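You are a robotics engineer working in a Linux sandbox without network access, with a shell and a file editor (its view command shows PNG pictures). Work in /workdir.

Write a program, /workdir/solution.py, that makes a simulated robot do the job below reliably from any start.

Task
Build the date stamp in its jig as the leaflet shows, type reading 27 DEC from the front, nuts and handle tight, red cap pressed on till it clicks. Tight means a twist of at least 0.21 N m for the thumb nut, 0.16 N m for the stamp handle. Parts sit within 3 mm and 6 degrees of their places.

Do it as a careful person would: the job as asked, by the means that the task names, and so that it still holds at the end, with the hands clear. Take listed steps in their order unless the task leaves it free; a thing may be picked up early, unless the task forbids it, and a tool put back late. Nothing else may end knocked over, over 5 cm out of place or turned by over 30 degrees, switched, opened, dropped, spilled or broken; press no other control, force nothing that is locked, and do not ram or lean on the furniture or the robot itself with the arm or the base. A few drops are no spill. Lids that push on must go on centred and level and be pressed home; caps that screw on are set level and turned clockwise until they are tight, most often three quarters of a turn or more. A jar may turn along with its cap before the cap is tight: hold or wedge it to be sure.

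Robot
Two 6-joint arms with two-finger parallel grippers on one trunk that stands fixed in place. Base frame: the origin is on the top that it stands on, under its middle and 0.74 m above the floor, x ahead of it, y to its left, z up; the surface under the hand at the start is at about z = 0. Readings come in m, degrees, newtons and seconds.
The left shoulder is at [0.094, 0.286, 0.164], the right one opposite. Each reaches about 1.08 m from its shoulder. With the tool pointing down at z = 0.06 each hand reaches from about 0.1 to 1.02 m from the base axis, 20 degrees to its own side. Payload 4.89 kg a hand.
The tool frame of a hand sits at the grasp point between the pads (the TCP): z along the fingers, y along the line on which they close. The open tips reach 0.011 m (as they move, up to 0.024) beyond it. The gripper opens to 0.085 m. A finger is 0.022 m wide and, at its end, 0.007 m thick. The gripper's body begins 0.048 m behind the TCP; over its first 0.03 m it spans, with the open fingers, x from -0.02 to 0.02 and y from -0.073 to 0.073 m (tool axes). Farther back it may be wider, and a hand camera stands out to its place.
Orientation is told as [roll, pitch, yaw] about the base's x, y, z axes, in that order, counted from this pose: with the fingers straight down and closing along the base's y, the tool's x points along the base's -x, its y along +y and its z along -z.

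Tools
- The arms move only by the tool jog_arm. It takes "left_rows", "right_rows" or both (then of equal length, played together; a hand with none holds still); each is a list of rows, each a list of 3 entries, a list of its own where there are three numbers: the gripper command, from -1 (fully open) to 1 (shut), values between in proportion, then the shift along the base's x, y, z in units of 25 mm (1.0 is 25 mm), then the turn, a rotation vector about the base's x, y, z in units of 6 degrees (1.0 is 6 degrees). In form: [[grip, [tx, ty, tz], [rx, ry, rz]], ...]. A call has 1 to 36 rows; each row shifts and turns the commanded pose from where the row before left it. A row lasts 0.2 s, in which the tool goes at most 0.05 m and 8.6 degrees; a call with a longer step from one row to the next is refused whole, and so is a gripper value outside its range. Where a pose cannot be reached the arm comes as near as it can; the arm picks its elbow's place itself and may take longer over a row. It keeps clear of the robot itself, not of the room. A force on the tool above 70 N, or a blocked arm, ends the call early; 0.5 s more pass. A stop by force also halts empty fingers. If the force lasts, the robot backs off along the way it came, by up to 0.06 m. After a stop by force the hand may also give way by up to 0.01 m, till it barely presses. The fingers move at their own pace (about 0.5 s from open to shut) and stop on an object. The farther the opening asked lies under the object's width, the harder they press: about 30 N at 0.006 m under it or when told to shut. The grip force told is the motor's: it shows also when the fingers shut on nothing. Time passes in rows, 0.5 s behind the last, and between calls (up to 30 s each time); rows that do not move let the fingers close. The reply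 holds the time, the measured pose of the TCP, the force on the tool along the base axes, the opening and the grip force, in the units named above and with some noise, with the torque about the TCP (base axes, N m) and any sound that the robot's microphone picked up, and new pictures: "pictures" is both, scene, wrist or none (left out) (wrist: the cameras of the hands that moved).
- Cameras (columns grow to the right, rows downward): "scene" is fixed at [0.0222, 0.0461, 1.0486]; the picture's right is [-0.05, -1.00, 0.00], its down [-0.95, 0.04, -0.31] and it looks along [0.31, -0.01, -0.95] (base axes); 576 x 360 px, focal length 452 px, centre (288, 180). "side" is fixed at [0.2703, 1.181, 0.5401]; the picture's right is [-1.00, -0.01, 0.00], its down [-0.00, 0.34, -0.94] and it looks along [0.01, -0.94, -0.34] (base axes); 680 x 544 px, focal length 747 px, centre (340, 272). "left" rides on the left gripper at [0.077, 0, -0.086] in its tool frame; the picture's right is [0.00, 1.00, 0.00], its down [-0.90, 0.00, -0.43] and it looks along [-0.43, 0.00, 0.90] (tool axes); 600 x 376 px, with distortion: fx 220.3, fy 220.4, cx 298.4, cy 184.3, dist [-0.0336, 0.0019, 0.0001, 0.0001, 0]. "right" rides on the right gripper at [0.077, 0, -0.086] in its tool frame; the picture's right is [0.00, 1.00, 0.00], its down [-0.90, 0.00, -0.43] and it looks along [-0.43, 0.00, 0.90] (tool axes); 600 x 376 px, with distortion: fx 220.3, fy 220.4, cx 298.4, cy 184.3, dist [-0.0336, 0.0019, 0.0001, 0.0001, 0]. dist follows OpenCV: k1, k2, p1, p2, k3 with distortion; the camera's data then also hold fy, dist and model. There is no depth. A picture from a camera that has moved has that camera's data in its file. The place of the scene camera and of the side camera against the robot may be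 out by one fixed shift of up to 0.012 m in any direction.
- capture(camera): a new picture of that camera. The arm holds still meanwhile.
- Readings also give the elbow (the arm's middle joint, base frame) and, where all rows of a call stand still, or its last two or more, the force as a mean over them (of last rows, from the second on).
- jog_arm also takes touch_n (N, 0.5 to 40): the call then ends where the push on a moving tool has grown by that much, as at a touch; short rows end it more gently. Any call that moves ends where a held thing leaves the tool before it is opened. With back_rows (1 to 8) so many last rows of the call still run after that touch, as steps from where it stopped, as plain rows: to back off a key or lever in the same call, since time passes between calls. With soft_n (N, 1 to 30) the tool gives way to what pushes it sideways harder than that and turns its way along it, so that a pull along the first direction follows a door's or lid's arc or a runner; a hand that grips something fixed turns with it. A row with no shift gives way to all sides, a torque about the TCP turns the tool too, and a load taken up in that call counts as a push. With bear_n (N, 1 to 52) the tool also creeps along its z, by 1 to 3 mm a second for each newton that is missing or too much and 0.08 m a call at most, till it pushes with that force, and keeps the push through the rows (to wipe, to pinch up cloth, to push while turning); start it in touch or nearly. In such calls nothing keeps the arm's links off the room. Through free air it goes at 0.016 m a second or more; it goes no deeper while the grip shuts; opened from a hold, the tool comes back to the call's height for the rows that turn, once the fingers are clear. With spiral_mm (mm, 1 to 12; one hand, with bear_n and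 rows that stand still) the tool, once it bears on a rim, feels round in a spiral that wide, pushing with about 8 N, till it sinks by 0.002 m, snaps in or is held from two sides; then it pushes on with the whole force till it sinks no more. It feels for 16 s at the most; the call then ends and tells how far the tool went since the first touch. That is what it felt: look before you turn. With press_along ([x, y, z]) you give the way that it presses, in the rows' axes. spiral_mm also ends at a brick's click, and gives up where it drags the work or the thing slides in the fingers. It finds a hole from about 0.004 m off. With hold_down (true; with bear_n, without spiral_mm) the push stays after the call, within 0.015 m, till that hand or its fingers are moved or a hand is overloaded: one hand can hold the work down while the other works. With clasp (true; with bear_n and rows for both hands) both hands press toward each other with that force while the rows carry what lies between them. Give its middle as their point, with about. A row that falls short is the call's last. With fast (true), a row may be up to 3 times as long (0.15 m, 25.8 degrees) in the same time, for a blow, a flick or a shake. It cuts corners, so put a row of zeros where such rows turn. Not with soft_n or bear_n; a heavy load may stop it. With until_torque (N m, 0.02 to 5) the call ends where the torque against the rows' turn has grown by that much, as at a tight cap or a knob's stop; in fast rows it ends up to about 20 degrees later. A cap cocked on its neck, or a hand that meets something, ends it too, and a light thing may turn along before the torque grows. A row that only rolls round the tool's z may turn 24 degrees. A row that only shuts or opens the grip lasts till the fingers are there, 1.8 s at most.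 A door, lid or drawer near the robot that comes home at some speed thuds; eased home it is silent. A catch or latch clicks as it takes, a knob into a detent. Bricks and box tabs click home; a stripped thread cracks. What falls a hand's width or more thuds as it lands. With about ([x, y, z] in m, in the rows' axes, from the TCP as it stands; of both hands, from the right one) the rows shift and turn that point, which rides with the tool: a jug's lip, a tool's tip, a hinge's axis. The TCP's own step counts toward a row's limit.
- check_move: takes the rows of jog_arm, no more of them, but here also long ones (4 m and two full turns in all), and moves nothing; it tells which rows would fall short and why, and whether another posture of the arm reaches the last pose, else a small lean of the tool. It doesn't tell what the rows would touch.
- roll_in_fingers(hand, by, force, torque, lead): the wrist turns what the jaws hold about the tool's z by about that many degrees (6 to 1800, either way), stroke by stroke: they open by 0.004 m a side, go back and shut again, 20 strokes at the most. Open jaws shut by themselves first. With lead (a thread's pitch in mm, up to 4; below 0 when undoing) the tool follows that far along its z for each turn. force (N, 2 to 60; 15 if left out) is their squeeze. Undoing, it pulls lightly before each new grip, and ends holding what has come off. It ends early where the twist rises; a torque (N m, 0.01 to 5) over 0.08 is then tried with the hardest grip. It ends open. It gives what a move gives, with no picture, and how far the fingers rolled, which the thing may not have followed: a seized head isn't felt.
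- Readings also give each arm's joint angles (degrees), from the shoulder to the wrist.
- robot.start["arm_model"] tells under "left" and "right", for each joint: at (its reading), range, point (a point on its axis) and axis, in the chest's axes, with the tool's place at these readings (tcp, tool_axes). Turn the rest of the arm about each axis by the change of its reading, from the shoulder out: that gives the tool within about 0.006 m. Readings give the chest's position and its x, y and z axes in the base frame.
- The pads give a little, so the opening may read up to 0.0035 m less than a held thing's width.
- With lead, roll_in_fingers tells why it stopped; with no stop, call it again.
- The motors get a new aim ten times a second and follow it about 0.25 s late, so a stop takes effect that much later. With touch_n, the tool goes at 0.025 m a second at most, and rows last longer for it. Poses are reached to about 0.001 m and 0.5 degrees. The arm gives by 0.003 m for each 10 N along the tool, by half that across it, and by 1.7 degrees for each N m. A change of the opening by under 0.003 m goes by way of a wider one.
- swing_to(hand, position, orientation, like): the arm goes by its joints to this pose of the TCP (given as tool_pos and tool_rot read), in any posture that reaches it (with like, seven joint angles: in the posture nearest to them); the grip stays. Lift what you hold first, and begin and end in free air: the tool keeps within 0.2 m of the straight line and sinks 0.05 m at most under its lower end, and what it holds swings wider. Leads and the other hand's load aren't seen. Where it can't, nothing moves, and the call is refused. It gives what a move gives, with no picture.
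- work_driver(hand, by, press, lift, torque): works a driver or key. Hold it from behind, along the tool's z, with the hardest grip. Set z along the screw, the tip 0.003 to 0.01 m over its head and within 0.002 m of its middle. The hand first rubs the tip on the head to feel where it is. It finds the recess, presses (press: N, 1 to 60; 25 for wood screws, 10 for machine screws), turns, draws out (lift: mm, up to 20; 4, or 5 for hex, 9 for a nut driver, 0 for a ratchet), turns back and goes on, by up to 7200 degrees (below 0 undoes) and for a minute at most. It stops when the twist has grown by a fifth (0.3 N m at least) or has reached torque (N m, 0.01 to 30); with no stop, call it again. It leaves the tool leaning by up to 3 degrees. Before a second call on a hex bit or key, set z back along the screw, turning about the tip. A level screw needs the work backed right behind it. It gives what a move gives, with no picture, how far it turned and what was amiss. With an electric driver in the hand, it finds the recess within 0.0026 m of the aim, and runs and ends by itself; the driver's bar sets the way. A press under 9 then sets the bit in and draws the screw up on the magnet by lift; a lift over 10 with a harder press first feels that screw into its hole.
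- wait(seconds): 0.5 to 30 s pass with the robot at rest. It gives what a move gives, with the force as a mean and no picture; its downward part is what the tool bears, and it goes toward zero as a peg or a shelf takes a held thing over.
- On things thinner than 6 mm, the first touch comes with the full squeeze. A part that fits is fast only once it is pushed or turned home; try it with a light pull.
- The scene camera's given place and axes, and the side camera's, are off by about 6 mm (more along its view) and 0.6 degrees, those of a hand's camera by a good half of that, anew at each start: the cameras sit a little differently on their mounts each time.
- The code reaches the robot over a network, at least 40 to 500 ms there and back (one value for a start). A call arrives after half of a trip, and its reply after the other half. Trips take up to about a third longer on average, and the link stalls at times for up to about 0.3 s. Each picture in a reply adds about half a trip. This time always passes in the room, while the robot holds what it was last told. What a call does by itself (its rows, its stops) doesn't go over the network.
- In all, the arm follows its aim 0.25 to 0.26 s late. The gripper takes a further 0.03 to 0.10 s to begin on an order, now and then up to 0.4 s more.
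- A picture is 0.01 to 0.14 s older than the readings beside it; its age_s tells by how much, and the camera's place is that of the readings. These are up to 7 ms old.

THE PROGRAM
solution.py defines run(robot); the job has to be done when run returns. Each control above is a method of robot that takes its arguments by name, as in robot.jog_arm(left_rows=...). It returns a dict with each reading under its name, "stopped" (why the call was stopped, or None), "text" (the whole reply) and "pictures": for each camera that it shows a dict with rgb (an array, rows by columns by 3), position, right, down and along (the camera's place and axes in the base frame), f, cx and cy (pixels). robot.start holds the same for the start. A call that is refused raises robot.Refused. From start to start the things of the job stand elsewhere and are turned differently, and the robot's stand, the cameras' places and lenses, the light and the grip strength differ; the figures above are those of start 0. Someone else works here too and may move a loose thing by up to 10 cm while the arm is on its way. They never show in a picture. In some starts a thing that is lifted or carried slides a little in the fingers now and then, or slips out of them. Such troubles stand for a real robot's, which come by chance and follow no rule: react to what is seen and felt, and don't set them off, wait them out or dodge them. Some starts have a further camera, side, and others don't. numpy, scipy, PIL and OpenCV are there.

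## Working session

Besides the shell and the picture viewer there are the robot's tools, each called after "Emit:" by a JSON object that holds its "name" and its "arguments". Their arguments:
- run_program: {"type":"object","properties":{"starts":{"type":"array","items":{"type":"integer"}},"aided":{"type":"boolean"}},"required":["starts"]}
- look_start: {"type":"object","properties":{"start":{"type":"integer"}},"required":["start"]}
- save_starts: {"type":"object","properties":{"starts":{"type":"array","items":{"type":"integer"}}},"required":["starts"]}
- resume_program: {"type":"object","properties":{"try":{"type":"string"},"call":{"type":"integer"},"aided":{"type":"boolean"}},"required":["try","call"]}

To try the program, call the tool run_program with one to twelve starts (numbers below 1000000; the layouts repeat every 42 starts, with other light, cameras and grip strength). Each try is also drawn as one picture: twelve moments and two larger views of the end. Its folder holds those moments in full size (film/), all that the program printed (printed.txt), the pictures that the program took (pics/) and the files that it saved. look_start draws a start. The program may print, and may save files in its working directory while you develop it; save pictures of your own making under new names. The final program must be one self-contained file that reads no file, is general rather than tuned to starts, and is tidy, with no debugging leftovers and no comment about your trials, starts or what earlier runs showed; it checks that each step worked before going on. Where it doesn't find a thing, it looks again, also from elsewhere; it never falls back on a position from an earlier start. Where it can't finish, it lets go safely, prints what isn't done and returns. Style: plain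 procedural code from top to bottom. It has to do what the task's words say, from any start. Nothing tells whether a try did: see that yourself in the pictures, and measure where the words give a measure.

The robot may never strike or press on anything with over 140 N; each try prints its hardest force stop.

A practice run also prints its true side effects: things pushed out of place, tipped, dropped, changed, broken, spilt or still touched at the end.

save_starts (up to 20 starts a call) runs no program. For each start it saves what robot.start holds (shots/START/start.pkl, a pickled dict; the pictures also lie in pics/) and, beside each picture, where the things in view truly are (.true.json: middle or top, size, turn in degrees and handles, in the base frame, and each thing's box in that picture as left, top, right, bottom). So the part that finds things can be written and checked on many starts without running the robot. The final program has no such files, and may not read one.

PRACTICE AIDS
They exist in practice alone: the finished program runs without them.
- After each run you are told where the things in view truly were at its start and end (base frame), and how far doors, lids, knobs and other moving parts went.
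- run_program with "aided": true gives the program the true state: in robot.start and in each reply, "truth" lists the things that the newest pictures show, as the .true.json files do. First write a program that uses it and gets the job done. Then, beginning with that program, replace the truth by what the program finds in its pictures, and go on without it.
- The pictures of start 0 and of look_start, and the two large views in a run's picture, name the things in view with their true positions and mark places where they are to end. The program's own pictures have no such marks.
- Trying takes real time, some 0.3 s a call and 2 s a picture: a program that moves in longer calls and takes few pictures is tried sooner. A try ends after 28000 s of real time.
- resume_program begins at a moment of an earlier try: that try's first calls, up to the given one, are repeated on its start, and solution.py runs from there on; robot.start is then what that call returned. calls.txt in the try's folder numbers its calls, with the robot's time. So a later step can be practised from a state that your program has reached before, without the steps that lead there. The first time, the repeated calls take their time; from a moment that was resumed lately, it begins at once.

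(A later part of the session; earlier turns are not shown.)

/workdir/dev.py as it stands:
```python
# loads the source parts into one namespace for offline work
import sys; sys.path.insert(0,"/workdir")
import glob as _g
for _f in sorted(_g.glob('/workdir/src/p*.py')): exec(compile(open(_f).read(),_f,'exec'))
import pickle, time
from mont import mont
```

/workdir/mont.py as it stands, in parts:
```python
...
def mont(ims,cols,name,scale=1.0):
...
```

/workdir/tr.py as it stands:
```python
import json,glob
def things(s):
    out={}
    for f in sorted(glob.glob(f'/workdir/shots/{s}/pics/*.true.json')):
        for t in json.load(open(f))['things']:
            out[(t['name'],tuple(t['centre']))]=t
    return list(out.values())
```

```bash
cd /workdir; cat src/p80_grips.py src/p90_work.py
```

```text
# ---------------------------------------------------------------------------
# Choosing a grip.
# ---------------------------------------------------------------------------

# For each part: the height of what the pads hold, how far the tips reach past it, and its width by the way of closing.
HOLDS = {"block": (30.0, 6.0, {0: 24.0, 90: 20.0, 180: 24.0, 270: 20.0}),
         "plate": (4.0, 2.5, {0: 28.0, 180: 28.0}),
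         "nut": (10.3, 4.8, dict.fromkeys(range(0, 360, 20), 27.6)),
         "handle": (55.0, 10.0, dict.fromkeys(range(0, 360, 20), 33.6)),
         "cap": (6.5, 4.0, dict.fromkeys(range(0, 360, 20), 31.4))}
# The turns about its own axis in which a part may sit on its seat.
SPINS = {"block": (0,), "plate": (0, 180), "nut": range(0, 360, 24), "handle": range(0, 360, 24), "cap": range(0, 360, 24)}
# How high above its seat a part first meets what it goes into or onto.
ENTRY = {"block": 20.0, "plate": 22.0, "nut": 14.0, "handle": 13.0, "cap": 6.0}
# A thread's pitch, how high above the seat it takes, and the twist in N m to which it is tightened.
THREADS = {"nut": {"pitch": 1.0, "run": 6.1, "twist": 0.28}, "handle": {"pitch": 1.25, "run": 4.9, "twist": 0.22}}
# A nut that is tightened alone tips the plate up. So each stops this far short till both are on.
NUT_SLACK = 0.8
STEEPEST = 58.0    # how far the tool may lean from straight down
HOVER = 65.0


def seat_pose(seat):
    return seat["base"]["pose"] @ pose(seat["place"])


@lru_cache
def grips(kind):
    """The ways to hold a part, as poses of the tool in the part's frame. Plain ones serve to fit it."""
    height, depth, widths = HOLDS[kind]
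    alongs = (0, 20, -20, 45, -45, 70, -70) if kind == "plate" else (0,)
    leans = [0] + [way * lean for lean in (12, 24, 35, 45, 55, 70, 90, 110, 125, 135, 150, 180) for way in (1, -1)]
    found = []
    for (spin, width), along, lean, slide, share in product(widths.items(), alongs, leans, (0, 6, -6), (1, 0.55, 0.1)):
        if slide == 0 or lean != 0:
            T = pose((along, 0, height), UP * spin) @ pose(turn=(0, lean, 0)) @ DOWN
            plain = lean == 0 and abs(along) <= 20 and share > 0.5
            found.append({"pose": T @ pose((slide, 0, share * depth - tip_reach(width))), "width": width, "plain": plain,
                          "cost": 6 * (not plain) + abs(lean) / 20 + abs(along) / 15 + abs(slide) / 8 + 3 * (1 - share)
                          + 2 * (width < widths[0])})
    return found


def seat_tools(job, hand, kind, grip, width, seat, things):
    """The poses of the tool, roomy enough and in the order of its roll, that put a part so held on its seat."""
    rises = (0, 12, ENTRY[kind] + 35)
    tools = [seat_pose(seat) @ pose(turn=UP * spin) @ grip for spin in SPINS[kind]]
    tools = [T for T in tools if angle(T[:3, 2], -UP) < (4 if len(tools) > 2 else 9)
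             and room(job, hand, [shifted(T, UP * rise) for rise in rises], width + 10, things) > 0.8]
    return sorted(tools, key=lambda T: posture(job, hand, T)["roll"])


def resting_pose(item, grip, width):
    """How a part so held can be stood on the table: upright, or else on its side if it is upside down now."""
    cloud, extra = hand_cloud(round(width + 10))
    for quarter in (0, 90, -90) if angle(item["pose"][:3, 2], UP) > 110 else (0,):
        P = pose(turn=grip[:3, 1] * quarter)
        P = shifted(P, -UP * carry(P, item["shape"]["corners"])[:, 2].min())
        if angle((P @ grip)[:3, 2], -UP) < STEEPEST and (carry(P @ grip, cloud)[:, 2] - extra).min() > 1.2:
            return P
    return None


def opening_for(job, hand, T, width, things):
    """How wide the jaws may open to come at a grip, and a cost for how tight it is; or None."""
    if room(job, hand, [T, shifted(T, 15 * UP), shifted(T, 35 * UP)], width, things) < 2.5:
        return None
    if room(job, hand, [backed(T, HOVER)], IDLE_WIDTH, things) < FREE_AIR / 2 + 1:
        return None
    for cost, spare, needed in ((0, 18, 7.0), (0.7, 16, 4.0), (2, 12, 3.0), (4, 8, 2.0)):
        if (room(job, hand, [T], width + spare, things) > 2
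                and room(job, hand, [backed(T, back) for back in (5, 15, 30, 48)], width + spare, things) > needed):
            return width + spare, cost
    return None


def plan_grip(job, item, seat, things, plain_only=False):
    """The best grip on a part: one that serves to fit it, or else one to stand it somewhere better; or None."""
    choices = []
    for grip in grips(item["kind"]):
        T = item["pose"] @ grip["pose"]
        if T[2, 2] < -np.cos(np.radians(STEEPEST)) and (grip["plain"] or not plain_only):
            for hand, side in SIDES.items():
                swing = (3 - np.trace(T[:3, :3].T @ tool(job, hand)[:3, :3])) / 4
                far_side = np.clip(-side * T[1, 3] / 100, -0.3, 1.5)
                choices.append((grip["cost"] + 3 * (1 + T[2, 2]) + 0.6 * swing + far_side, hand, grip, T))
    best = None
    for cost, hand, grip, T in sorted(choices, key=lambda choice: choice[0]):
        if best is not None and cost > best["cost"]:
            break
        if any(hand == barred and np.allclose(T[:3, :3], B[:3, :3], atol=0.15) and np.allclose(T[:3, 3], B[:3, 3], atol=8)
               for barred, B in job["barred"]):
            continue
        opening = opening_for(job, hand, T, grip["width"], things) if in_reach(job, hand, T) else None
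        if opening is None:
            continue
        direct = grip["plain"] and bool(seat_tools(job, hand, item["kind"], grip["pose"], grip["width"], seat, things))
        if not direct and (plain_only or resting_pose(item, grip["pose"], grip["width"]) is None):
            continue
        cost += opening[1] + 6 * (grip["plain"] and not direct)
        if best is None or cost < best["cost"]:
            best = dict(grip, hand=hand, tool=T, opening=opening[0], direct=direct, cost=cost)
    return best


def free_spots(job, hand, item, seat):
    """Poses of the tool that stand the part in its hand on the open table, where it can then be taken plainly."""
    things, grip = others(job, item), inverse(item["in_hand"])
    P = resting_pose(dict(item, pose=item["found"]), grip, item["width"])
    if P is None:
        return
    spots = table_grid(job, 0, 25).reshape(-1, 3).astype(float)
    spots = spots[(spots[:, 0] > 130) & (spots[:, 1] > job["table"]["right"] + 130) & (spots[:, 1] < job["table"]["left"] - 130)]
    gap = gaps(things, spots + 8 * UP, -np.inf)
    cost = np.linalg.norm(spots - middle_of(item), axis=1) - 4 * np.minimum(gap, 80) + np.abs(spots[:, 0] - 330)
    for spot in spots[gap > 40][np.argsort(cost[gap > 40])][:150]:
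        stands = [pose(spot, UP * yaw) @ shifted(P, -carry(P, item["shape"]["middle"]) * (1, 1, 0)) for yaw in range(0, 360, 30)]
        for stand in sorted(stands, key=lambda S: np.linalg.norm(turn_between(tool(job, hand), S @ grip))):
            T = stand @ grip
            if (gaps(things, carry(stand, item["shape"]["corners"]), -np.inf).min() > 22
                    and room(job, hand, [shifted(T, 12 * UP), shifted(T, 45 * UP), backed(T, 50)], item["width"] + 12, things) > 11
                    and (stand[2, 2] < 0.9 or plan_grip(job, dict(item, pose=stand), seat, things, plain_only=True))):
                yield T
                break


# ---------------------------------------------------------------------------
# Handling the parts.
# ---------------------------------------------------------------------------

def withdraw(job, hand):
    """Draws an empty hand back along its fingers till it is in free air."""
    here, width = tool(job, hand), jaw_width(job, hand)
    for back in range(0, 101, 10):
        if room(job, hand, [backed(here, back)], max(width, IDLE_WIDTH), job["things"]) > FREE_AIR + 6:
            break
        if not in_reach(job, hand, backed(here, back + 10)):
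            break
    if back:
        move_to(job, hand, backed(here, back), 12)
    if abs(job["width"][hand] - IDLE_WIDTH) > 3:
        set_jaws(job, hand, IDLE_WIDTH)


def release(job, hand, item):
    job["held"][hand] = None
    set_jaws(job, hand, item["width"] + 10)


def squeeze(job, hand, item, opening):
    """Shuts the jaws, and makes sure that they hold something as wide as the part."""
    set_jaws(job, hand, 0.0)
    if not -4 < jaw_width(job, hand) - item["width"] < 2.5:
        set_jaws(job, hand, opening)
        raise Lost(f"the fingers missed the {item['kind']}")


def may_be(item, sign):
    """Whether a part may be the one with a sign. A block that stands and was seen from close by must show it."""
    if sign is None or item["sign"] == sign:
        return True
    return item["match"] < 0.7 and not (item.get("seen") and item["pose"][2, 2] > 0.9)


def grasp(job, item, seat):
    """Looks closely at a part and takes hold of it. Gives the plan that it followed, or None."""
    plan = plan_grip(job, item, seat, others(job, item))
    hand = plan["hand"] if plan else nearer_hand(middle_of(item))
    views = look_closely(job, hand, item, plan["tool"] if plan else tool(job, hand))
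    sight(job, item, views)
    item["seen"] = True
    for _ in range(6):
        plan = plan_grip(job, item, seat, others(job, item)) if may_be(item, seat["sign"]) else None
        if plan is None:
            return None
        hand, T = plan["hand"], plan["tool"]
        if travel(job, hand, backed(T, HOVER), [T, shifted(T, 35 * UP)]):
            break
        job["barred"].append((hand, T))
    else:
        return None
    set_jaws(job, hand, plan["opening"])
    confirm(job, item, views + [take_view(job, hand)])
    planned, T = T, item["pose"] @ plan["pose"]
    if np.linalg.norm(turn_between(planned, T)) > 10 or not may_be(item, seat["sign"]):
        return None
    move_to(job, hand, backed(T, 45))
    if not move_to(job, hand, T, 5, touch_n=6):
        if np.linalg.norm(tool(job, hand)[:3, 3] - T[:3, 3]) > 3:
            raise Lost(f"the fingers met something on the way to the {item['kind']}")
        T = backed(tool(job, hand), 1.5)
        move_to(job, hand, T)
    else:
        settle(job, hand, T, 0.8)
    item.update(width=plan["width"], found=item["pose"])
    squeeze(job, hand, item, plan["opening"])
    miss = carry(inverse(tool(job, hand)), (item["pose"] @ plan["pose"])[:3, 3])
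    item["in_hand"] = shifted(inverse(plan["pose"]), miss * (1, 0, 1))
    job["held"][hand] = item
    return plan


def set_down(job, hand, seat):
    """Stands what a hand holds on the open table, so that it can be taken in a better way."""
    item = job["held"][hand]
    spots = islice(free_spots(job, hand, item, seat), 6)
    goal = next((T for T in spots if travel(job, hand, shifted(T, 45 * UP), [T])), None)
    if goal is None:
        raise Stuck(f"there is no place to put the {item['kind']} down")
    move_to(job, hand, shifted(goal, 22 * UP), 8)
    move_to(job, hand, shifted(goal, -6 * UP), 2, touch_n=4)
    release(job, hand, item)
    withdraw(job, hand)


def offset_from(item, seat):
    """How far a part is beside its seat and above it, and by how much it is turned from how it should sit."""
    local = inverse(seat_pose(seat)) @ item["pose"]
    turned = angle(local[:3, 2], UP)
    if len(SPINS[item["kind"]]) <= 2:
        turned = min(np.linalg.norm(turn_between(pose(turn=UP * spin), local)) for spin in SPINS[item["kind"]])
    return np.hypot(*local[:2, 3]), local[2, 3], turned


def started(item, seat):
    """Whether a part has gone well into or onto its seat."""
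    beside, above, turned = offset_from(item, seat)
    return beside < 3.5 and turned < 8 and above < {"nut": 10.0, "handle": 9.0, "cap": 4.0}.get(item["kind"], 8.0)


def first_tool(job, hand, kind, tools):
    """Of the tool's poses at a seat, the one with the longest way to turn on for a screw, else the handiest."""
    rolls = np.array([posture(job, hand, T)["roll"] for T in tools])
    if kind not in THREADS:
        return tools[np.abs(rolls - posture(job, hand, tool(job, hand))["roll"] / 2).argmin()]
    runs = np.concatenate([[0], np.cumsum(np.diff(rolls) > 30)])
    return tools[np.flatnonzero(runs == np.bincount(runs).argmax())[-1]]


def aim_at_seat(job, hand, seat):
    """Looks at the load and the seat together. Gives the tool's pose that unites them, or None."""
    item, base, view = job["held"][hand], seat["base"], take_view(job, hand)
    check_load(job, hand, view)
    base["pose"] = refine([view], base, others(job, base), FIRM, (2.5, 2, 1.5))["pose"]
    tools = seat_tools(job, hand, item["kind"], inverse(item["in_hand"]), item["width"], seat, others(job, item))
    return next((T for T in tools if np.linalg.norm(turn_between(tool(job, hand), T)) < 11), None)


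def lower_onto(job, hand, seat):
    """Carries a part to its seat and lowers it till it rests there. Tells whether it does."""
    item = job["held"][hand]
    entry = ENTRY[item["kind"]]
    tools = seat_tools(job, hand, item["kind"], inverse(item["in_hand"]), item["width"], seat, others(job, item))
    goal = first_tool(job, hand, item["kind"], tools) if tools else None
    if goal is None or not travel(job, hand, shifted(goal, UP * (entry + 35)), [goal]):
        return False
    for attempt in range(4):
        for _ in range(1 if attempt else 2):
            goal = aim_at_seat(job, hand, seat)
            if goal is None:
                move_by(job, hand, 30 * UP)
                return False
            goal = shifted(goal, bool(attempt) * job["chance"].normal(size=3) * (0.4, 0.4, 0))
            move_to(job, hand, shifted(goal, UP * (entry + 5)), 5, touch_n=6)
            settle(job, hand, shifted(goal, UP * (entry + 5)), 0.55)
        depth = -UP * (entry + 8)
        move_by(job, hand, depth, 2, touch_n=8 if item["kind"] in ("block", "plate") else 4)
        if not started(item, seat) and offset_from(item, seat)[1] > entry - 4:
            move(job, hand, [tool(job, hand)] * 3, bear_n=8, spiral_mm=3)
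        if started(item, seat):
            return True
        move_by(job, hand, UP * max(0, entry + 8 - offset_from(item, seat)[1]), 5)
    move_by(job, hand, 30 * UP)
    return False


def free_roll(job, hand, item, T, way):
    """How far the tool can roll from T, clockwise from above or against it."""
    things, turn = others(job, item), 0
    while turn < 300 and room(job, hand, [T @ pose(turn=UP * way * (turn + 12))], item["width"] + 12, things) > 2.5:
        turn += 12
    return turn


def run_down(job, plan, seat, depth):
    """Turns a nut or the handle so far down its thread, stroke by stroke, or till it is snug."""
    hand = plan["hand"]
    item, here = job["held"][hand], tool(job, hand)
    pitch, above = THREADS[item["kind"]]["pitch"], offset_from(item, seat)[1]
    seated = pose_from_axes(seat_pose(seat)[:3, 3] + UP * plan["pose"][2, 3], here[:3, 1], -UP)
    forth, back = (free_roll(job, hand, item, seated, way) for way in (1, -1))
    stroke, step, to_go, pivot = forth, 8, 360 * depth / pitch, item["pose"][:3, 3]
    while to_go > 0:
        here, stroke = tool(job, hand), min(stroke, to_go)
        turns = np.linspace(0, stroke, int(stroke / step) + 2)[1:]
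        poses = [nudged(here, np.array([0, 0, -pitch * turn / 360, 0, 0, -turn]), pivot) for turn in turns]
        snug = not move(job, hand, poses, until_torque=0.08)
        to_go, above = to_go - stroke, above - pitch * stroke / 360
        if snug or to_go <= 0:
            break
        job["held"][hand] = None
        set_jaws(job, hand, item["width"] + 10)
        lowered = shifted(seated, UP * max(above, 0))
        move(job, hand, [lowered @ pose(turn=UP * turn) for turn in np.linspace(forth, -back, (forth + back) // 22 + 2)])
        squeeze(job, hand, item, item["width"] + 10)
        stroke, step, pivot = max(forth + back, 24), 12, tool(job, hand)[:3, 3]


def tighten(job, plan, item, seat):
    """Screws a nut or the handle home, and lets go of it. Tells whether it took the full twist."""
    hand, thread = plan["hand"], THREADS[item["kind"]]
    run_down(job, plan, seat, offset_from(item, seat)[1] + 2.5 * thread["pitch"])
    job["held"][hand], job["width"][hand] = None, item["width"] + 10
    for _ in range(2):
        job["reading"] = job["robot"].roll_in_fingers(hand=hand, by=540, lead=thread["pitch"], torque=thread["twist"])
        if "torque asked for" in str(job["reading"]["stopped"]):
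            return True
    return False


def press_home(job, hand):
    """Presses the cap down till it clicks. Tells whether it did."""
    for options in ({"bear_n": 16}, {"bear_n": 24, "spiral_mm": 2}):
        if "snap" in job["heard"] or "click" in job["heard"]:
            break
        move(job, hand, [tool(job, hand)] * 8, **options)
    return "snap" in job["heard"] or "click" in job["heard"]


def sits_right(job, item, seat, views):
    """Whether the views show a part on its seat. A nut that is not yet tight may stand a little higher."""
    things, spins = others(job, item), [seat_pose(seat) @ pose(turn=UP * spin) for spin in SPINS[item["kind"]]]
    seated = dict(item, pose=min(spins, key=lambda T: np.linalg.norm(turn_between(item["pose"], T))))
    fit = refine(views, seated, things, LEVEL, (6, 4, 3, 2, 1.5))
    if seat["sign"] is not None:
        fit = read_sign(views, fit, things)
    beside, above, turned = offset_from(fit, seat)
    if len(views) < 2 or fit["support"] < LEAST_SUPPORT or fit["sign"] != seat["sign"]:
        return False
    slack = NUT_SLACK * (item["kind"] == "nut" and not seat.get("tighten"))
    right = beside < 2.5 and -2.2 < above < 2.2 + slack and turned < 5
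    item["pose"] = shifted(fit["pose"], -above * UP) if right and not slack else fit["pose"]
    return right


def place_part(job, item, seat):
    """One attempt to get a part onto its seat, or at least into a better place. Tells whether it is fitted."""
    plan = grasp(job, item, seat)
    if plan is None:
        return False
    hand, kind, fast, job["heard"] = plan["hand"], item["kind"], True, ""
    if not (plan["plain"] and started(item, seat)):
        move_by(job, hand, 35 * UP, 5, touch_n=15)
        if not (plan["direct"] and lower_onto(job, hand, seat)):
            set_down(job, hand, seat)
            return False
    elif kind not in THREADS:
        move_by(job, hand, -8 * UP, 1, touch_n=4)
    if kind == "cap":
        fast = press_home(job, hand)
    elif kind == "handle" or seat.get("tighten"):
        fast = tighten(job, plan, item, seat)
    elif kind == "nut":
        run_down(job, plan, seat, min(offset_from(item, seat)[1], THREADS[kind]["run"]) - NUT_SLACK)
    release(job, hand, item)
    item["pose"] = shifted(item["pose"], -UP * offset_from(item, seat)[1])
    withdraw(job, hand)
    return sits_right(job, item, seat, look_closely(job, hand, item, tool(job, hand))) and fast


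def choose(job, seat):
    """The loose part that is likeliest to be the right one for a seat, or None."""
    loose = [item for item in all_of(job, seat["kind"]) if not item["fitted"] and may_be(item, seat["sign"])]
    if seat["sign"] is not None:
        return max(loose, key=lambda item: item["matches"][seat["sign"]], default=None)
    return min(loose, key=lambda item: (not started(item, seat), item.get("attempts", 0) // 3, -round(item["pose"][2, 2], 1),
                                        np.linalg.norm(middle_of(item) - seat_pose(seat)[:3, 3])), default=None)


def install(job, seat):
    """Finds the part for a seat and fits it there, looking for it again whenever it is lost."""
    surveys = 0
    for _ in range(14):
        item = choose(job, seat)
        if item is None:
            if surveys == 3:
                raise Stuck("a part is not in sight")
            surveys += 1
            survey(job)
            continue
        item["attempts"] = item.get("attempts", 0) + 1
        try:
            item["fitted"] = place_part(job, item, seat)
        except Lost as lost:
            print(f"{seat['name']}: {lost}; looking again")
            for hand in SIDES:
                withdraw(job, hand)
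            job["things"] = others(job, item)
            search_near(job, item["kind"], middle_of(item))
        if item["fitted"]:
            seat["part"], job["barred"] = item, []
            return item
    raise Stuck("a part would not go to its place")


def check_type(job, seats):
    """Reads the whole line of type from the front, and sets again any block that is amiss."""
    frame = seats[0]["base"]
    for _ in range(3):
        place = carry(frame["pose"], (0, 0, 50))
        hand = max(SIDES, key=lambda hand: np.linalg.norm(tool(job, hand)[:3, 3] - parking(hand)[:3, 3]))
        views = look_at(job, hand, place, tool_at(place), 40, (50, -50))
        amiss = [seat for seat in seats if not sits_right(job, seat["part"], seat, views)]
        if not amiss:
            return
        for seat in amiss:
            seat.pop("part")["fitted"] = False
            install(job, seat)
    raise Stuck("the type does not stay in its pockets")


def tighten_nuts(job, seats):
    """Tightens both nuts, the higher one first, and then that one again."""
    first, second = sorted(seats, key=lambda seat: -offset_from(seat["part"], seat)[1])
    for seat in (first, second, first):
        seat["tighten"], seat.pop("part")["fitted"] = True, False
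        install(job, seat)


def let_go(job):
    """Puts down whatever is still in a hand, and takes the hands away."""
    for hand in SIDES:
        try:
            if job["held"][hand] is not None:
                move_by(job, hand, -UP * job["held"][hand]["pose"][2, 3], 5, touch_n=4)
                release(job, hand, job["held"][hand])
        except Lost as lost:
            print(lost)
        withdraw(job, hand)
    for hand in SIDES:
        try:
            park(job, hand)
        except Stuck as stuck:
            print(stuck)


# The stamp in the leaflet's order: what each step is called, its part and sign, what that goes on, and where on it.
STEPS = ([(f"type block {sign}", "block", sign, "frame", (x, 0, 14)) for sign, x in TYPE.items()]
         + [("top plate", "plate", None, "frame", (0, 0, 54))]
         + [(f"{side} thumb nut", "nut", None, "frame", (x, 0, 62)) for side, x in zip(("left", "right"), POSTS)]
         + [("handle", "handle", None, "plate", (0, 0, 8)), ("red cap", "cap", None, "handle", (0, 0, 67))])


def take_step(job, seats, seat):
    """Finishes what a part will cover or rest on, and fits the part."""
    if seat["kind"] == "plate":
        check_type(job, [other for other in seats if other["kind"] == "block"])
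    if seat["kind"] == "handle":
        tighten_nuts(job, [other for other in seats if other["kind"] == "nut"])
    seat["base"] = next(item for item in all_of(job, seat["on"]) if item["fitted"])
    install(job, seat)
    print(f"{seat['name']}: fitted")


def run(robot):
    job = new_job(robot)
    seats = [dict(zip(("name", "kind", "sign", "on", "place"), step)) for step in STEPS]
    try:
        clear_the_view(job)
        survey(job)
        for seat in seats:
            take_step(job, seats, seat)
    except (Stuck, robot.Refused) as trouble:
        print(f"Stopped: {trouble}. Not done: {', '.join(seat['name'] for seat in seats if 'part' not in seat)}.")
    let_go(job)
```

```bash
cd /workdir; cat layer.py; cat scene.py; cat lg.py; cat sl.sh; cat ed.py; cat t10.py; cat t9.py; ls runs | tail -20
```

```text
# ---- development layer: logging only ----
import pickle as _pk, time as _tm, traceback as _tb, os as _os
np.set_printoptions(suppress=True, precision=1, linewidth=200)
_L = {'calls': 0, 'truth': [], 'views': [], 'job': None, 't0': _tm.time(), 'states': []}
def _kind(n):
    for k in ('block','plate','nut','cap','handle','jig','frame','case','board','leaflet','shirt'):
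        if k in n: return k
_F = open('log.txt', 'w')
def _p(*a): print('[%d %.0fs]' % (_L['calls'], _L['job']['reading']['t'] if _L['job'] else 0), *a, flush=True, file=_F)
def _err(it):
    c = [t for t in _L['truth'] if _kind(t['name']) == it['kind']]
    if not c: return ''
    m = middle_of(it); t = min(c, key=lambda t: np.linalg.norm(np.array(t['centre']) * 1000 - m))
    o = ' ERR %s tilt %s' % (m - np.array(t['centre']) * 1000, t.get('tilt'))
    if it['kind'] in ('block', 'plate', 'frame'): o += ' dyaw %.1f' % ((np.degrees(np.arctan2(it['pose'][1, 0], it['pose'][0, 0])) - t['yaw'] + 90) % 180 - 90)
    return o
def _d(it):
    return '%s%s at %s tilt %.0f s%.2f%s' % (it['kind'], it['sign'] or '', middle_of(it), angle(it['pose'][:3, 2], UP), it.get('support', 0), ' m%.2f' % it['match'] if 'match' in it else '')
class _R:
    def __init__(s, r): s._r = r; s.start = r.start; s.Refused = r.Refused
    def __getattr__(s, n):
        def f(**k):
            _L['calls'] += 1
            try: r = getattr(s._r, n)(**k)
            except s._r.Refused as e:
                _p('REFUSED', n, str(e)[:200]); raise
            if n == 'capture' and r.get('truth'): _L['truth'] = r['truth']['things'] if isinstance(r['truth'], dict) else r['truth']
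            if n == 'check_move':
                if 'fall short' in r['text']: _p('   short:', r['text'][:160].replace('\n', ' '))
            elif r.get('stopped') or r.get('heard') or 'out of reach' in r['text']:
                h = k.get('hand') or k.get('camera') or ('left' if 'left_rows' in k else 'right')
                _p('   stop', n, {a: b for a, b in k.items() if 'rows' not in a}, str(r.get('stopped'))[:75], 'heard', r.get('heard'), 'F', r[h + '_contact_force'], 'Tz', r[h + '_ft_torque'][2], 'z %.1f' % (1000 * r[h + '_tool_pos'][2]), 'OOR' * ('out of reach' in r['text']), r.get('fingers rolled', ''))
            return r
        return f
def _slim(job):
    return _pk.dumps({k: v for k, v in job.items() if k != 'robot'} | {'things': [dict(t, shape=None if t['kind'] in SHAPES else t['shape']) for t in job['things']], 'held': None,
        'held_i': {h: next((i for i, t in enumerate(job['things']) if t is v), None) for h, v in job['held'].items()}, 'reading': {k: v for k, v in job['reading'].items() if k not in ('pictures', 'truth')}})
def _wrap(name, after=None, before=None):
    f = globals()[name]
    def g(*a, **k):
        t = _tm.process_time()
        if before: before(*a, **k)
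        try: r = f(*a, **k)
        except (Lost, Stuck) as e:
            _p(name, 'raised', e); raise
        if after: after(r, _tm.process_time() - t, *a, **k)
        return r
    globals()[name] = g
def _a_view(r, dt, job, hand):
    _L['views'].append({k: v for k, v in r.items() if k in ('hand', 'told', 'focal', 'centre', 'warp', 'tool', 'width')} | {'png': cv2.imencode('.png', r['rgb'])[1], 'truth': _L['truth'], 'call': _L['calls'], 'job': _slim(job)})
    r['n'] = len(_L['views']) - 1
_wrap('take_view', _a_view)
def _a_job(r, dt, robot): _L['job'] = r
_wrap('new_job', _a_job)
def _a_survey(r, dt, job):
    keep = _L['truth']; _L['truth'] = list({(t['name'], tuple(t['centre'])): t for v in _L['views'][-18:] for t in v['truth']}.values())
    _p('survey cpu %.0f' % dt, {k: round(v) for k, v in job['table'].items()}, 'views', len(_L['views']))
    for it in job['things']:
        if it['kind'] != 'shirt': _p('      ', _d(it), _err(it))
    _L['truth'] = keep
_wrap('survey', _a_survey)
_wrap('calibrate', lambda r, dt, job, v: _p('calibrate %.2f n=%d' % (r, len(v)), [(m[:3, 3], turn_between(np.eye(4), m)) for m in job['mount'].values()]))
_wrap('search_near', lambda r, dt, job, kind, p: _p('search_near cpu %.0f' % dt, p, [_d(it) for it in all_of(job, kind) if not it['fitted'] and np.linalg.norm(middle_of(it) - p) < 200]))
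_wrap('sight', lambda r, dt, job, it, v: _p(' sight v%s' % [x.get('n') for x in v], _d(it), _err(it), 'cpu %.1f' % dt))
_wrap('confirm', lambda r, dt, job, it, v: _p(' confirm', _d(it), _err(it)))
def _a_plan(r, dt, job, it, seat, things, plain_only=False):
    if not plain_only: _p(' plan cpu %.1f' % dt, r and '%s direct=%s plain=%s w%.0f open%.0f cost%.1f lean %.0f roll %.0f grip %s' % (r['hand'], r['direct'], r['plain'], r['width'], r['opening'], r['cost'], angle(r['tool'][:3, 2], -UP), posture(job, r['hand'], r['tool'])['roll'], r['pose'][:3, 3]))
_wrap('plan_grip', _a_plan)
def _a_grasp(r, dt, job, it, seat): _p(' grasp', r and 'width %.1f in_hand %s' % (jaw_width(job, r['hand']), it['in_hand'][:3, 3]))
_wrap('grasp', _a_grasp)
def _b_load(job, hand, view): _L['ih'] = job['held'][hand]['in_hand']
def _a_load(r, dt, job, hand, view):
    it = job['held'][hand]; m = it['shape']['middle']
    _p('  load v%d' % view['n'], 'shift', carry(it['in_hand'], m) - carry(_L['ih'], m), 'turn', turn_between(_L['ih'], it['in_hand']), _err(it), 'Fz', job['reading'][hand + '_contact_force'][2])
_wrap('check_load', _a_load, _b_load)
_wrap('aim_at_seat', lambda r, dt, job, hand, seat: _p('  aim', None if r is None else r[:3, 3] - tool(job, hand)[:3, 3], 'base', seat['base']['pose'][:3, 3], _err(seat['base'])))
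def _b_settle(job, hand, goal, within): _L['sc'] = _L['calls']
_wrap('settle', lambda r, dt, job, hand, goal, within: _p('  settle n%d' % (_L['calls'] - _L['sc']), tool(job, hand)[:3, 3] - goal[:3, 3], turn_between(goal, tool(job, hand))), _b_settle)
_wrap('started', lambda r, dt, it, seat: offset_from(it, seat)[0] < 10 and _p('  started', r, np.array(offset_from(it, seat))))
_wrap('lower_onto', lambda r, dt, *a: _p(' lower_onto', r))
_wrap('free_roll', lambda r, dt, job, hand, it, T, way: _p('  free_roll', way, r, 'roll %.0f' % posture(job, hand, T)['roll'], job['reading'][hand + '_joint angles'][-1]))
_wrap('tighten', lambda r, dt, *a: _p(' tighten', r))
_wrap('run_down', lambda r, dt, job, plan, seat, depth: _p(' run_down %.1f' % depth, 'z %.1f' % tool(job, plan['hand'])[2, 3]))
_wrap('press_home', lambda r, dt, *a: _p(' press_home', r))
_wrap('set_down', lambda r, dt, job, hand, seat: _p(' set_down', tool(job, hand)[:3, 3], 'cpu %.1f' % dt))
def _b_sits(job, it, seat, views): _L['of'] = offset_from; _L['offs'] = []; globals()['offset_from'] = lambda *a: (_L['offs'].append(_L['of'](*a)), _L['offs'][-1])[1]
def _a_sits(r, dt, job, it, seat, views): globals()['offset_from'] = _L['of']; _p(' sits_right v%s' % [x.get('n') for x in views], r, np.array(_L['offs'][-1]), _err(it))
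_wrap('sits_right', _a_sits, _b_sits)
_wrap('route_to', lambda r, dt, job, hand, goal, *a: (r is None or dt > 3) and _p('   route', hand, goal[:3, 3], r and len(r), 'cpu %.1f' % dt))
def _b_step(job, seats, seat):
    _p('==== step', seat['name'], 'real %.0f cpu %.0f' % (_tm.time() - _L['t0'], _tm.process_time()))
    ix = lambda v: next(i for i, t in enumerate(job['things']) if t is v)
    _L['states'].append((seat['name'], _L['calls'], _slim(job), [{k: ix(v) if k in ('base', 'part') else v for k, v in s.items()} for s in seats])); _save()
_wrap('take_step', None, _b_step)
_wrap('install', None, lambda job, seat: _p('== install', seat['name']))
def _save(): _pk.dump({'views': _L['views'], 'states': _L['states']}, open('log.pkl', 'wb'))
def _restore(job, blob):
    st = _pk.loads(blob); st['things'] = [dict(t, shape=SHAPES.get(t['kind'], t['shape'])) for t in st['things']]
    st['held'] = {h: None if i is None else st['things'][i] for h, i in st.pop('held_i').items()}
    job.update({k: v for k, v in st.items() if k not in ('reading', 'parked')}); return job
_run = run
def run(robot):
    try:
        if RESUME:
            name, calls, blob, seats = [s for s in _pk.load(open('/workdir/runs/%s/log.pkl' % RESUME[0], 'rb'))['states'] if s[1] == int(RESUME[1])][0]
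            robot.start.setdefault('arm_model', _pk.load(open('/workdir/shots/0/start.pkl', 'rb'))['arm_model'])
            robot.start.setdefault('chest position', [0.0001, 0.0, 0.1641])
            job = _restore(new_job(_R(robot)), blob); _L['calls'] = calls
            seats = [{k: job['things'][v] if k in ('base', 'part') else v for k, v in s.items()} for s in seats]
            first = [s['name'] for s in seats].index(name)
            if len(RESUME) > 2: exec(open('/workdir/' + RESUME[2]).read(), globals() | locals())
            else:
                try:
                    for seat in seats[first:]: take_step(job, seats, seat)
                except Stuck as e: print('Stopped', e)
                let_go(job)
        else: _run(_R(robot))
    except Exception: print(_tb.format_exc())
    import resource; _p('END real %.0f cpu %.0f rss %d' % (_tm.time() - _L['t0'], _tm.process_time(), resource.getrusage(0).ru_maxrss // 1000)); _save()
exec(open('/workdir/lg.py').read())
def scene(s):
    T=_things(s); job=fake_job(s); by={}
    for t in T: by.setdefault(kind_of(t['name']),[]).append(t)
    sh=true_mid(by['shirt'][0]) if 'shirt' in by else None
    jig=true_mid(by['jig'][0])[:2] if 'jig' in by else true_mid(by['frame'][0])[:2] if 'frame' in by else np.round((sh[:2]-(257,143))/50)*50+(10,-5)
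    job['table']={'left':jig[1]+620,'right':jig[1]-625,'back':jig[0]+390}
    job['things']=[dict(thing(k,pose((*jig,0),UP*-90)),fitted=True) for k in('jig','frame')]
    def mk(k,t):
        R=pose(turn=UP*t['yaw']); it=thing(k,shifted(R,true_mid(t)-carry(R,SHAPES[k]['middle'])))
        low=carry(it['pose'],SHAPES[k]['corners'])[:,2].min()
        if low<1.5 or t.get('tilt',0)>60: it['pose']=shifted(it['pose'],-low*UP)
        it['true_tilt']=t.get('tilt',0)
        if k=='block': it.update(sign=NAME[t['name'].split()[-1]],match=1,matches={g:float(g==NAME[t['name'].split()[-1]]) for g in SIGNS})
        return it
    for k in ('case','board','leaflet',*PARTS):
        job['things']+=[mk(k,t) for t in by.get(k,[])]
    if 'board' not in by: job['things'].append(thing('board',pose((jig[0],jig[1]-280,0),UP*-90)))
    if sh is not None:
        g=np.stack(np.meshgrid(*[np.arange(-100,101,8)]*2,np.arange(4,145,10)),-1).reshape(-1,3); g=g[np.linalg.norm(g/(100,110,150),axis=1)<1]+(*sh[:2],0)
        job['things'].append(thing("shirt", np.eye(4), {"pieces": [], "cloud": cKDTree(g), "middle": g.mean(0),"radius": np.linalg.norm(g - g.mean(0), axis=1).max()}))
    for h in SIDES:
        P=parking(h); job['reading'].update({h+'_tool_pos':P[:3,3]/1000,h+'_tool_rot':Rotation.from_matrix((P@DOWN)[:3,:3]).as_euler('xyz',degrees=True),h+'_gripper_width':.046})
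    return job
if __name__=='__main__':
  for s in [int(a) for a in sys.argv[1:]] or range(42):
    job=scene(s); o='%2d'%s; t0=time.time()
    for step in STEPS:
        seat=dict(zip(("name", "kind", "sign", "on", "place"), step)); seat["base"] = next(item for item in all_of(job, seat["on"]) if item["fitted"])
        it=choose(job,seat)
        if it is None: o+=' ?'; job['things'].append(dict(thing(seat['kind'],seat_pose(seat)),fitted=True)); continue
        r=plan_grip(job,it,seat,others(job,it)); o+=' '+(seat['sign'] or seat['kind'][:3])
        o+=':NONE%s'%middle_of(it).round() if r is None else ':'+r['hand'][0]+('' if r['direct'] else '*%.0f'%angle(r['tool'][:3, 2], -UP))+('' if r['opening']-r['width']>15 else '/%d'%(r['opening']-r['width']))
        it['pose']=seat_pose(seat); it['fitted']=True
    print(o,'%.0fs'%(time.time()-t0),flush=True)
exec(open('/workdir/data.py').read())
np.set_printoptions(suppress=True,precision=1,linewidth=200)
_cache={}
def log(run):
    if run not in _cache: _cache.clear(); _cache[run]=pickle.load(open(glob.glob(f'/workdir/runs/{run}/log.pkl')[0],'rb'))
    return _cache[run]
def restore(blob):
    st=pickle.loads(blob); st['things']=[dict(t,shape=SHAPES.get(t['kind'],t['shape'])) for t in st['things']]
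    st['held']={h:None if i is None else st['things'][i] for h,i in st.pop('held_i').items()}; return st
def getview(run,n,job=None):
    r=log(run)['views'][n]; job=job or restore(r['job'])
    v={k:r[k] for k in ('hand','told','focal','centre','warp','tool','width','truth')}; v['rgb']=cv2.imdecode(r['png'],1); v['mount']=job['mount']; v['n']=n
    v['free']=free_of(v,finger_boxes(v['width']))
    return job,(balance(job,v) if job['grey'] else v)
def held_views(run):
    return [n for n,r in enumerate(log(run)['views']) if any(i is not None for i in pickle.loads(r['job'])['held_i'].values())]
#!/bin/bash
# short log: sl.sh run [from-pattern]
grep -v "settle\|  aim\|started\|free_roll\|shift \[0. 0. 0.\]" /workdir/runs/$1/log.txt | sed -n "/${2:-.}/,\$p" | sed 's/stopped in row//; s/ hand): /)/; s/the force on the tool changed by as much as/touch/; s/heard None//; s/would fall short//; s/the torque grew by the amount asked/snug/' | cut -c1-${3:-180}
import glob
def sub(a,b,f=None):
    fs=[f for f in ([f] if f else glob.glob('/workdir/src/p*.py')) if a in open(f).read()]
    assert len(fs)==1,(a,fs); s=open(fs[0]).read(); assert s.count(a)==1,(a,s.count(a)); open(fs[0],'w').write(s.replace(a,b))
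def cut(a,b,new):
    "replace from a up to (not including) b; b None = end of file"
    fs=[f for f in glob.glob('/workdir/src/p*.py') if a in open(f).read()]; assert len(fs)==1,(a,fs)
    s=open(fs[0]).read(); i=s.index(a); j=len(s) if b is None else s.index(b,i+1); open(fs[0],'w').write(s[:i]+new+s[j:])
exec(open('/workdir/lg.py').read())
run=sys.argv[1]; ims=[]
P=np.array(eval(sys.argv[2])); w=int(sys.argv[3]); k=int(sys.argv[4])
for n in sys.argv[5:]:
    job,v=getview(run,int(n)); ims.append(draw(v,[],P,w,k)); print(n,[(t['name'],t['centre'],t.get('tilt')) for t in v['truth'] if 'plate' in t['name'] or 'nut' in t['name']])
mont(ims,min(len(ims),1400//(2*w*k)),'a.png')
exec(open('/workdir/lg.py').read())
def sv(run):
    L=log(run); job=restore(L['states'][0][2]); job['things']=[t for t in job['things'] if t['kind'] not in PARTS]
    V=[getview(run,n,job)[1] for n,r in enumerate(L['views']) if r['call']<=L['states'][0][1]]
    truth=list({(t['name'],tuple(t['centre'])):t for v in V for t in v['truth']}.values()) or _things(int(run.split('start')[1])%42)
    return job,V,truth
if __name__=='__main__':
  for pat in sys.argv[1:]:
    for run in sorted(os.path.basename(p) for p in glob.glob('/workdir/runs/'+pat+'*')):
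        job,V,truth=sv(run); o=run
        for kind,n in PARTS.items():
            t0=time.time(); F=find_parts(job,V,kind,n,job['things']); job['things']+=F; o+=' %s(%d/%d %.0fs)'%(kind[:3],len(F),n,time.time()-t0)
            for it in F:
                t,e=cmp(it,truth); tl=angle(it['pose'][:3,2],UP)
                if kind=='block': o+=' %s%s'%(it['sign'],'' if NAME[t['name'].split()[-1]]==it['sign'] else '!')
                o+=('%.2f'%it['support'])[1:]+('?' if t is None else '' if np.linalg.norm(e)<3 and abs(tl-t.get('tilt',0))<5 else '[%s %.0f/%.0f]'%(e.round(),tl,t.get('tilt',0)))
        print(o)
014_start37
014_start5
015_start0
015_start26
016_start0
016_start1
016_start26
016_start3
017_start0
017_start1
017_start26
017_start3
018_start44
018_start46
018_start62
018_start69
018_start75
018_start77
018_start79
018_start80
```

```bash
cd /workdir; cat data.py; cat mont.py; ls shots/38 shots/38/pics; python3 - <<'E'
exec(open('/workdir/data.py').read())
for s in range(42):
    for t in _things(s):
        if t.get('tilt',0)>3: print(s,t['name'],np.round(np.array(t['centre'])*1000),t.get('tilt'),t.get('yaw'),t.get('size'))
E
```

```text
exec(open('/workdir/dev.py').read())
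import types, glob
from tr import things as _things
def tool_from_pic(pic):
    C=pose_from_axes(1000*np.array(pic['position']),pic['down'],pic['along'])
    M=pose_from_axes((77,0,-86),(-0.9026,0,-0.4305),(-0.4305,0,0.9026)); return C@inverse(M)
def fake_job(s):
    st=pickle.load(open(f'/workdir/shots/{s%42}/start.pkl','rb')); st={k:v for k,v in st.items() if k!='pictures'}
    return new_job(types.SimpleNamespace(start=st))
def mkview(job,hand,pic,width):
    pic=dict(pic)
    if pic['rgb'].ndim<3: pic['rgb']=cv2.imdecode(pic['rgb'],1)
    T=tool_from_pic(pic); job['reading']=dict(job['reading'])
    job['reading'].update({hand+'_tool_pos':T[:3,3]/1000,hand+'_tool_rot':Rotation.from_matrix((T@DOWN)[:3,:3]).as_euler('xyz',degrees=True),hand+'_gripper_width':width/1000})
    return view_of(job,hand,pic)
def survey_data(s):
    job=fake_job(s); f=sorted(glob.glob(f'/workdir/runs/*_start{s}/survey.pkl'))
    if f:
        out,truth=pickle.load(open(f[-1],'rb')); V=[mkview(job,o['hand'],o['pic'],o['width']) for o in out]
    else:
        S=pickle.load(open(f'/workdir/runs/012_start{s}/shots.pkl','rb')); truth=_things(s)
        V=[mkview(job,o['cam'],o['pic'],85) for o in S if o['tag']=='survey']
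    return job,V,truth
ALL=[0,2,5,28,32,33,37,8,27,29,34,35,38]
def kind_of(n):
    for k in ('block','plate','nut','cap','handle','jig','frame','case','board','leaflet','shirt'):
        if k in n: return k
def prep(s):
    job,V,truth=survey_data(s); find_grey(job,V); V=[balance(job,v) for v in V]
    return job,V,truth
def true_mid(t): return np.array(t['centre'])*1000
def cmp(item,truth):
    c=[t for t in truth if kind_of(t['name'])==item['kind']]
    if not c: return None,None
    t=min(c,key=lambda t:np.linalg.norm(true_mid(t)-middle_of(item))); return t,middle_of(item)-true_mid(t)
def draw(view,items,place,w=45,k=4,things=()):
    u,v=np.round(project(view,place)); c=cv2.getRectSubPix(view['rgb'],(2*w,2*w),(float(u)-.5,float(v)-.5)); c=cv2.resize(np.clip(c*1.3,0,255).astype(np.uint8),None,fx=k,fy=k,interpolation=cv2.INTER_CUBIC)
    for it in items:
        for x,y in seen_edges(view,it['shape'],it['pose'],[t for t in things if t is not it and t['shape']['pieces']])[1]: cv2.circle(c,(int(round((x-u+w+.5)*k-.5)),int(round((y-v+w+.5)*k-.5))),1,(255,0,255),-1)
    return c
import os
def prep2(s):
    job,V,truth=prep(s); f=f'/workdir/v/prep{s}.pkl'
    if os.path.exists(f):
        th,m,job['table']=pickle.load(open(f,'rb')); job['things']=[dict(t,shape=SHAPES.get(t['kind'],t['shape'])) for t in th]; job['mount'].update(m)
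    else:
        find_surroundings(job,V); calibrate(job,V); pickle.dump((job['things'],job['mount'],job['table']),open(f,'wb'))
    return job,V,truth
NAME={'one':'1','two':'2','five':'5','seven':'7','c':'C','d':'D','e':'E','n':'N'}
import sys,pickle,glob,numpy as np,cv2
def mont(ims,cols,name,scale=1.0):
    ims=[cv2.resize(i,None,fx=scale,fy=scale,interpolation=cv2.INTER_CUBIC if scale>1 else cv2.INTER_AREA) if scale!=1 else i for i in ims]
    Hh=max(i.shape[0] for i in ims); W=max(i.shape[1] for i in ims)
    rows=(len(ims)+cols-1)//cols
    out=np.zeros((rows*Hh,cols*W,3),np.uint8)
    for k,i in enumerate(ims):
        if i.ndim==2: i=np.dstack([i]*3)
        out[k//cols*Hh:k//cols*Hh+i.shape[0],k%cols*W:k%cols*W+i.shape[1]]=i
    cv2.imwrite('/workdir/v/'+name,out[:,:,::-1])
def load(run):
    return pickle.load(open(sorted(glob.glob(f'/workdir/runs/{run}*/shots.pkl'))[0],'rb'))
def proj(pic,P):
    P=np.atleast_2d(P)-pic['position']
    z=P@pic['along']; x=P@pic['right']/z; y=P@pic['down']/z
    if 'dist' in pic:
        r2=x*x+y*y; k=1+pic['dist'][0]*r2+pic['dist'][1]*r2*r2; x=x*k;y=y*k
    return np.stack([pic['f']*x+pic['cx'],pic.get('fy',pic['f'])*y+pic['cy']],1)
def crop(pic,P,w=50,h=50,k=4,gain=1.3):
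    u,v=proj(pic,P)[0]
    c=cv2.getRectSubPix(pic['rgb'],(2*w,2*h),(float(round(u))-.5,float(round(v))-.5))
    c=np.clip(c*gain,0,255).astype(np.uint8)
    return cv2.resize(c[::-1,::-1],None,fx=k,fy=k,interpolation=cv2.INTER_CUBIC)
shots/38:
pics
start.pkl

shots/38/pics:
000_left.json
000_left.png
000_left.true.json
000_right.json
000_right.png
000_right.true.json
000_scene.json
000_scene.png
000_scene.true.json
000_side.json
000_side.png
000_side.true.json
0 stamp top plate [ 400. -268.   20.] 6 112.0 [0.19, 0.028, 0.021]
0 thumb nut [ 283. -116.   12.] 53 -118.0 [0.028, 0.028, 0.015]
4 stamp top plate [ 284. -294.   17.] 5 -51.0 [0.19, 0.028, 0.021]
7 stamp top plate [ 403. -295.   16.] 5 -125.0 [0.19, 0.028, 0.021]
8 type block seven [456. 266.  10.] 90 10.0 [0.02, 0.024, 0.04]
9 stamp top plate [ 438. -227.   22.] 9 -44.0 [0.19, 0.028, 0.021]
10 stamp top plate [ 383. -239.   16.] 10 76.0 [0.19, 0.028, 0.021]
12 stamp top plate [ 336. -225.   17.] 6 -54.0 [0.19, 0.028, 0.021]
15 stamp top plate [ 401. -147.   22.] 13 -154.0 [0.19, 0.028, 0.021]
17 stamp top plate [ 424. -237.   15.] 4 -53.0 [0.19, 0.028, 0.021]
19 stamp top plate [ 458. -222.   15.] 6 -107.0 [0.19, 0.028, 0.021]
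20 stamp top plate [ 363. -302.   15.] 4 -125.0 [0.19, 0.028, 0.021]
20 thumb nut [ 236. -161.    9.] 11 180.0 [0.028, 0.028, 0.015]
22 stamp top plate [ 301. -469.   25.] 9 -102.0 [0.19, 0.028, 0.021]
23 stamp top plate [ 326. -324.   22.] 7 81.0 [0.19, 0.028, 0.021]
27 thumb nut [ 235. -213.   12.] 51 57.0 [0.028, 0.028, 0.015]
28 red handle cap [ 171. -460.   12.] 20 -65.0 [0.032, 0.032, 0.015]
31 stamp top plate [ 386. -271.   21.] 7 -130.0 [0.19, 0.028, 0.021]
35 type block two [465. 154.  10.] 90 -159.0 [0.02, 0.024, 0.04]
35 red handle cap [ 342. -461.   12.] 19 92.0 [0.032, 0.032, 0.015]
36 thumb nut [ 268. -112.    9.] 12 13.0 [0.028, 0.028, 0.015]
38 type block two [229. 137.  12.] 90 -79.0 [0.02, 0.024, 0.04]
38 stamp top plate [ 316. -301.   15.] 5 114.0 [0.19, 0.028, 0.021]
39 stamp top plate [ 350. -293.   21.] 6 -58.0 [0.19, 0.028, 0.021]
39 thumb nut [ 213. -162.    9.] 12 102.0 [0.028, 0.028, 0.015]
40 stamp top plate [ 352. -337.   16.] 5 125.0 [0.19, 0.028, 0.021]
```

```bash
cd /workdir; python3 - <<'E'
exec(open('/workdir/mont.py').read())
ims=[]
for s in (38,35,8,37,29,28):
    i=cv2.imread(f'shots/{s}/pics/000_scene.png')[:,:,::-1].copy()
    i=cv2.resize(i[60:360,100:576],None,fx=1.5,fy=1.5,interpolation=cv2.INTER_CUBIC)
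    cv2.putText(i,str(s),(5,25),0,0.8,(255,255,0),2); ims.append(i)
mont(ims,2,'a.png')
E
```

```text
(no output)
```

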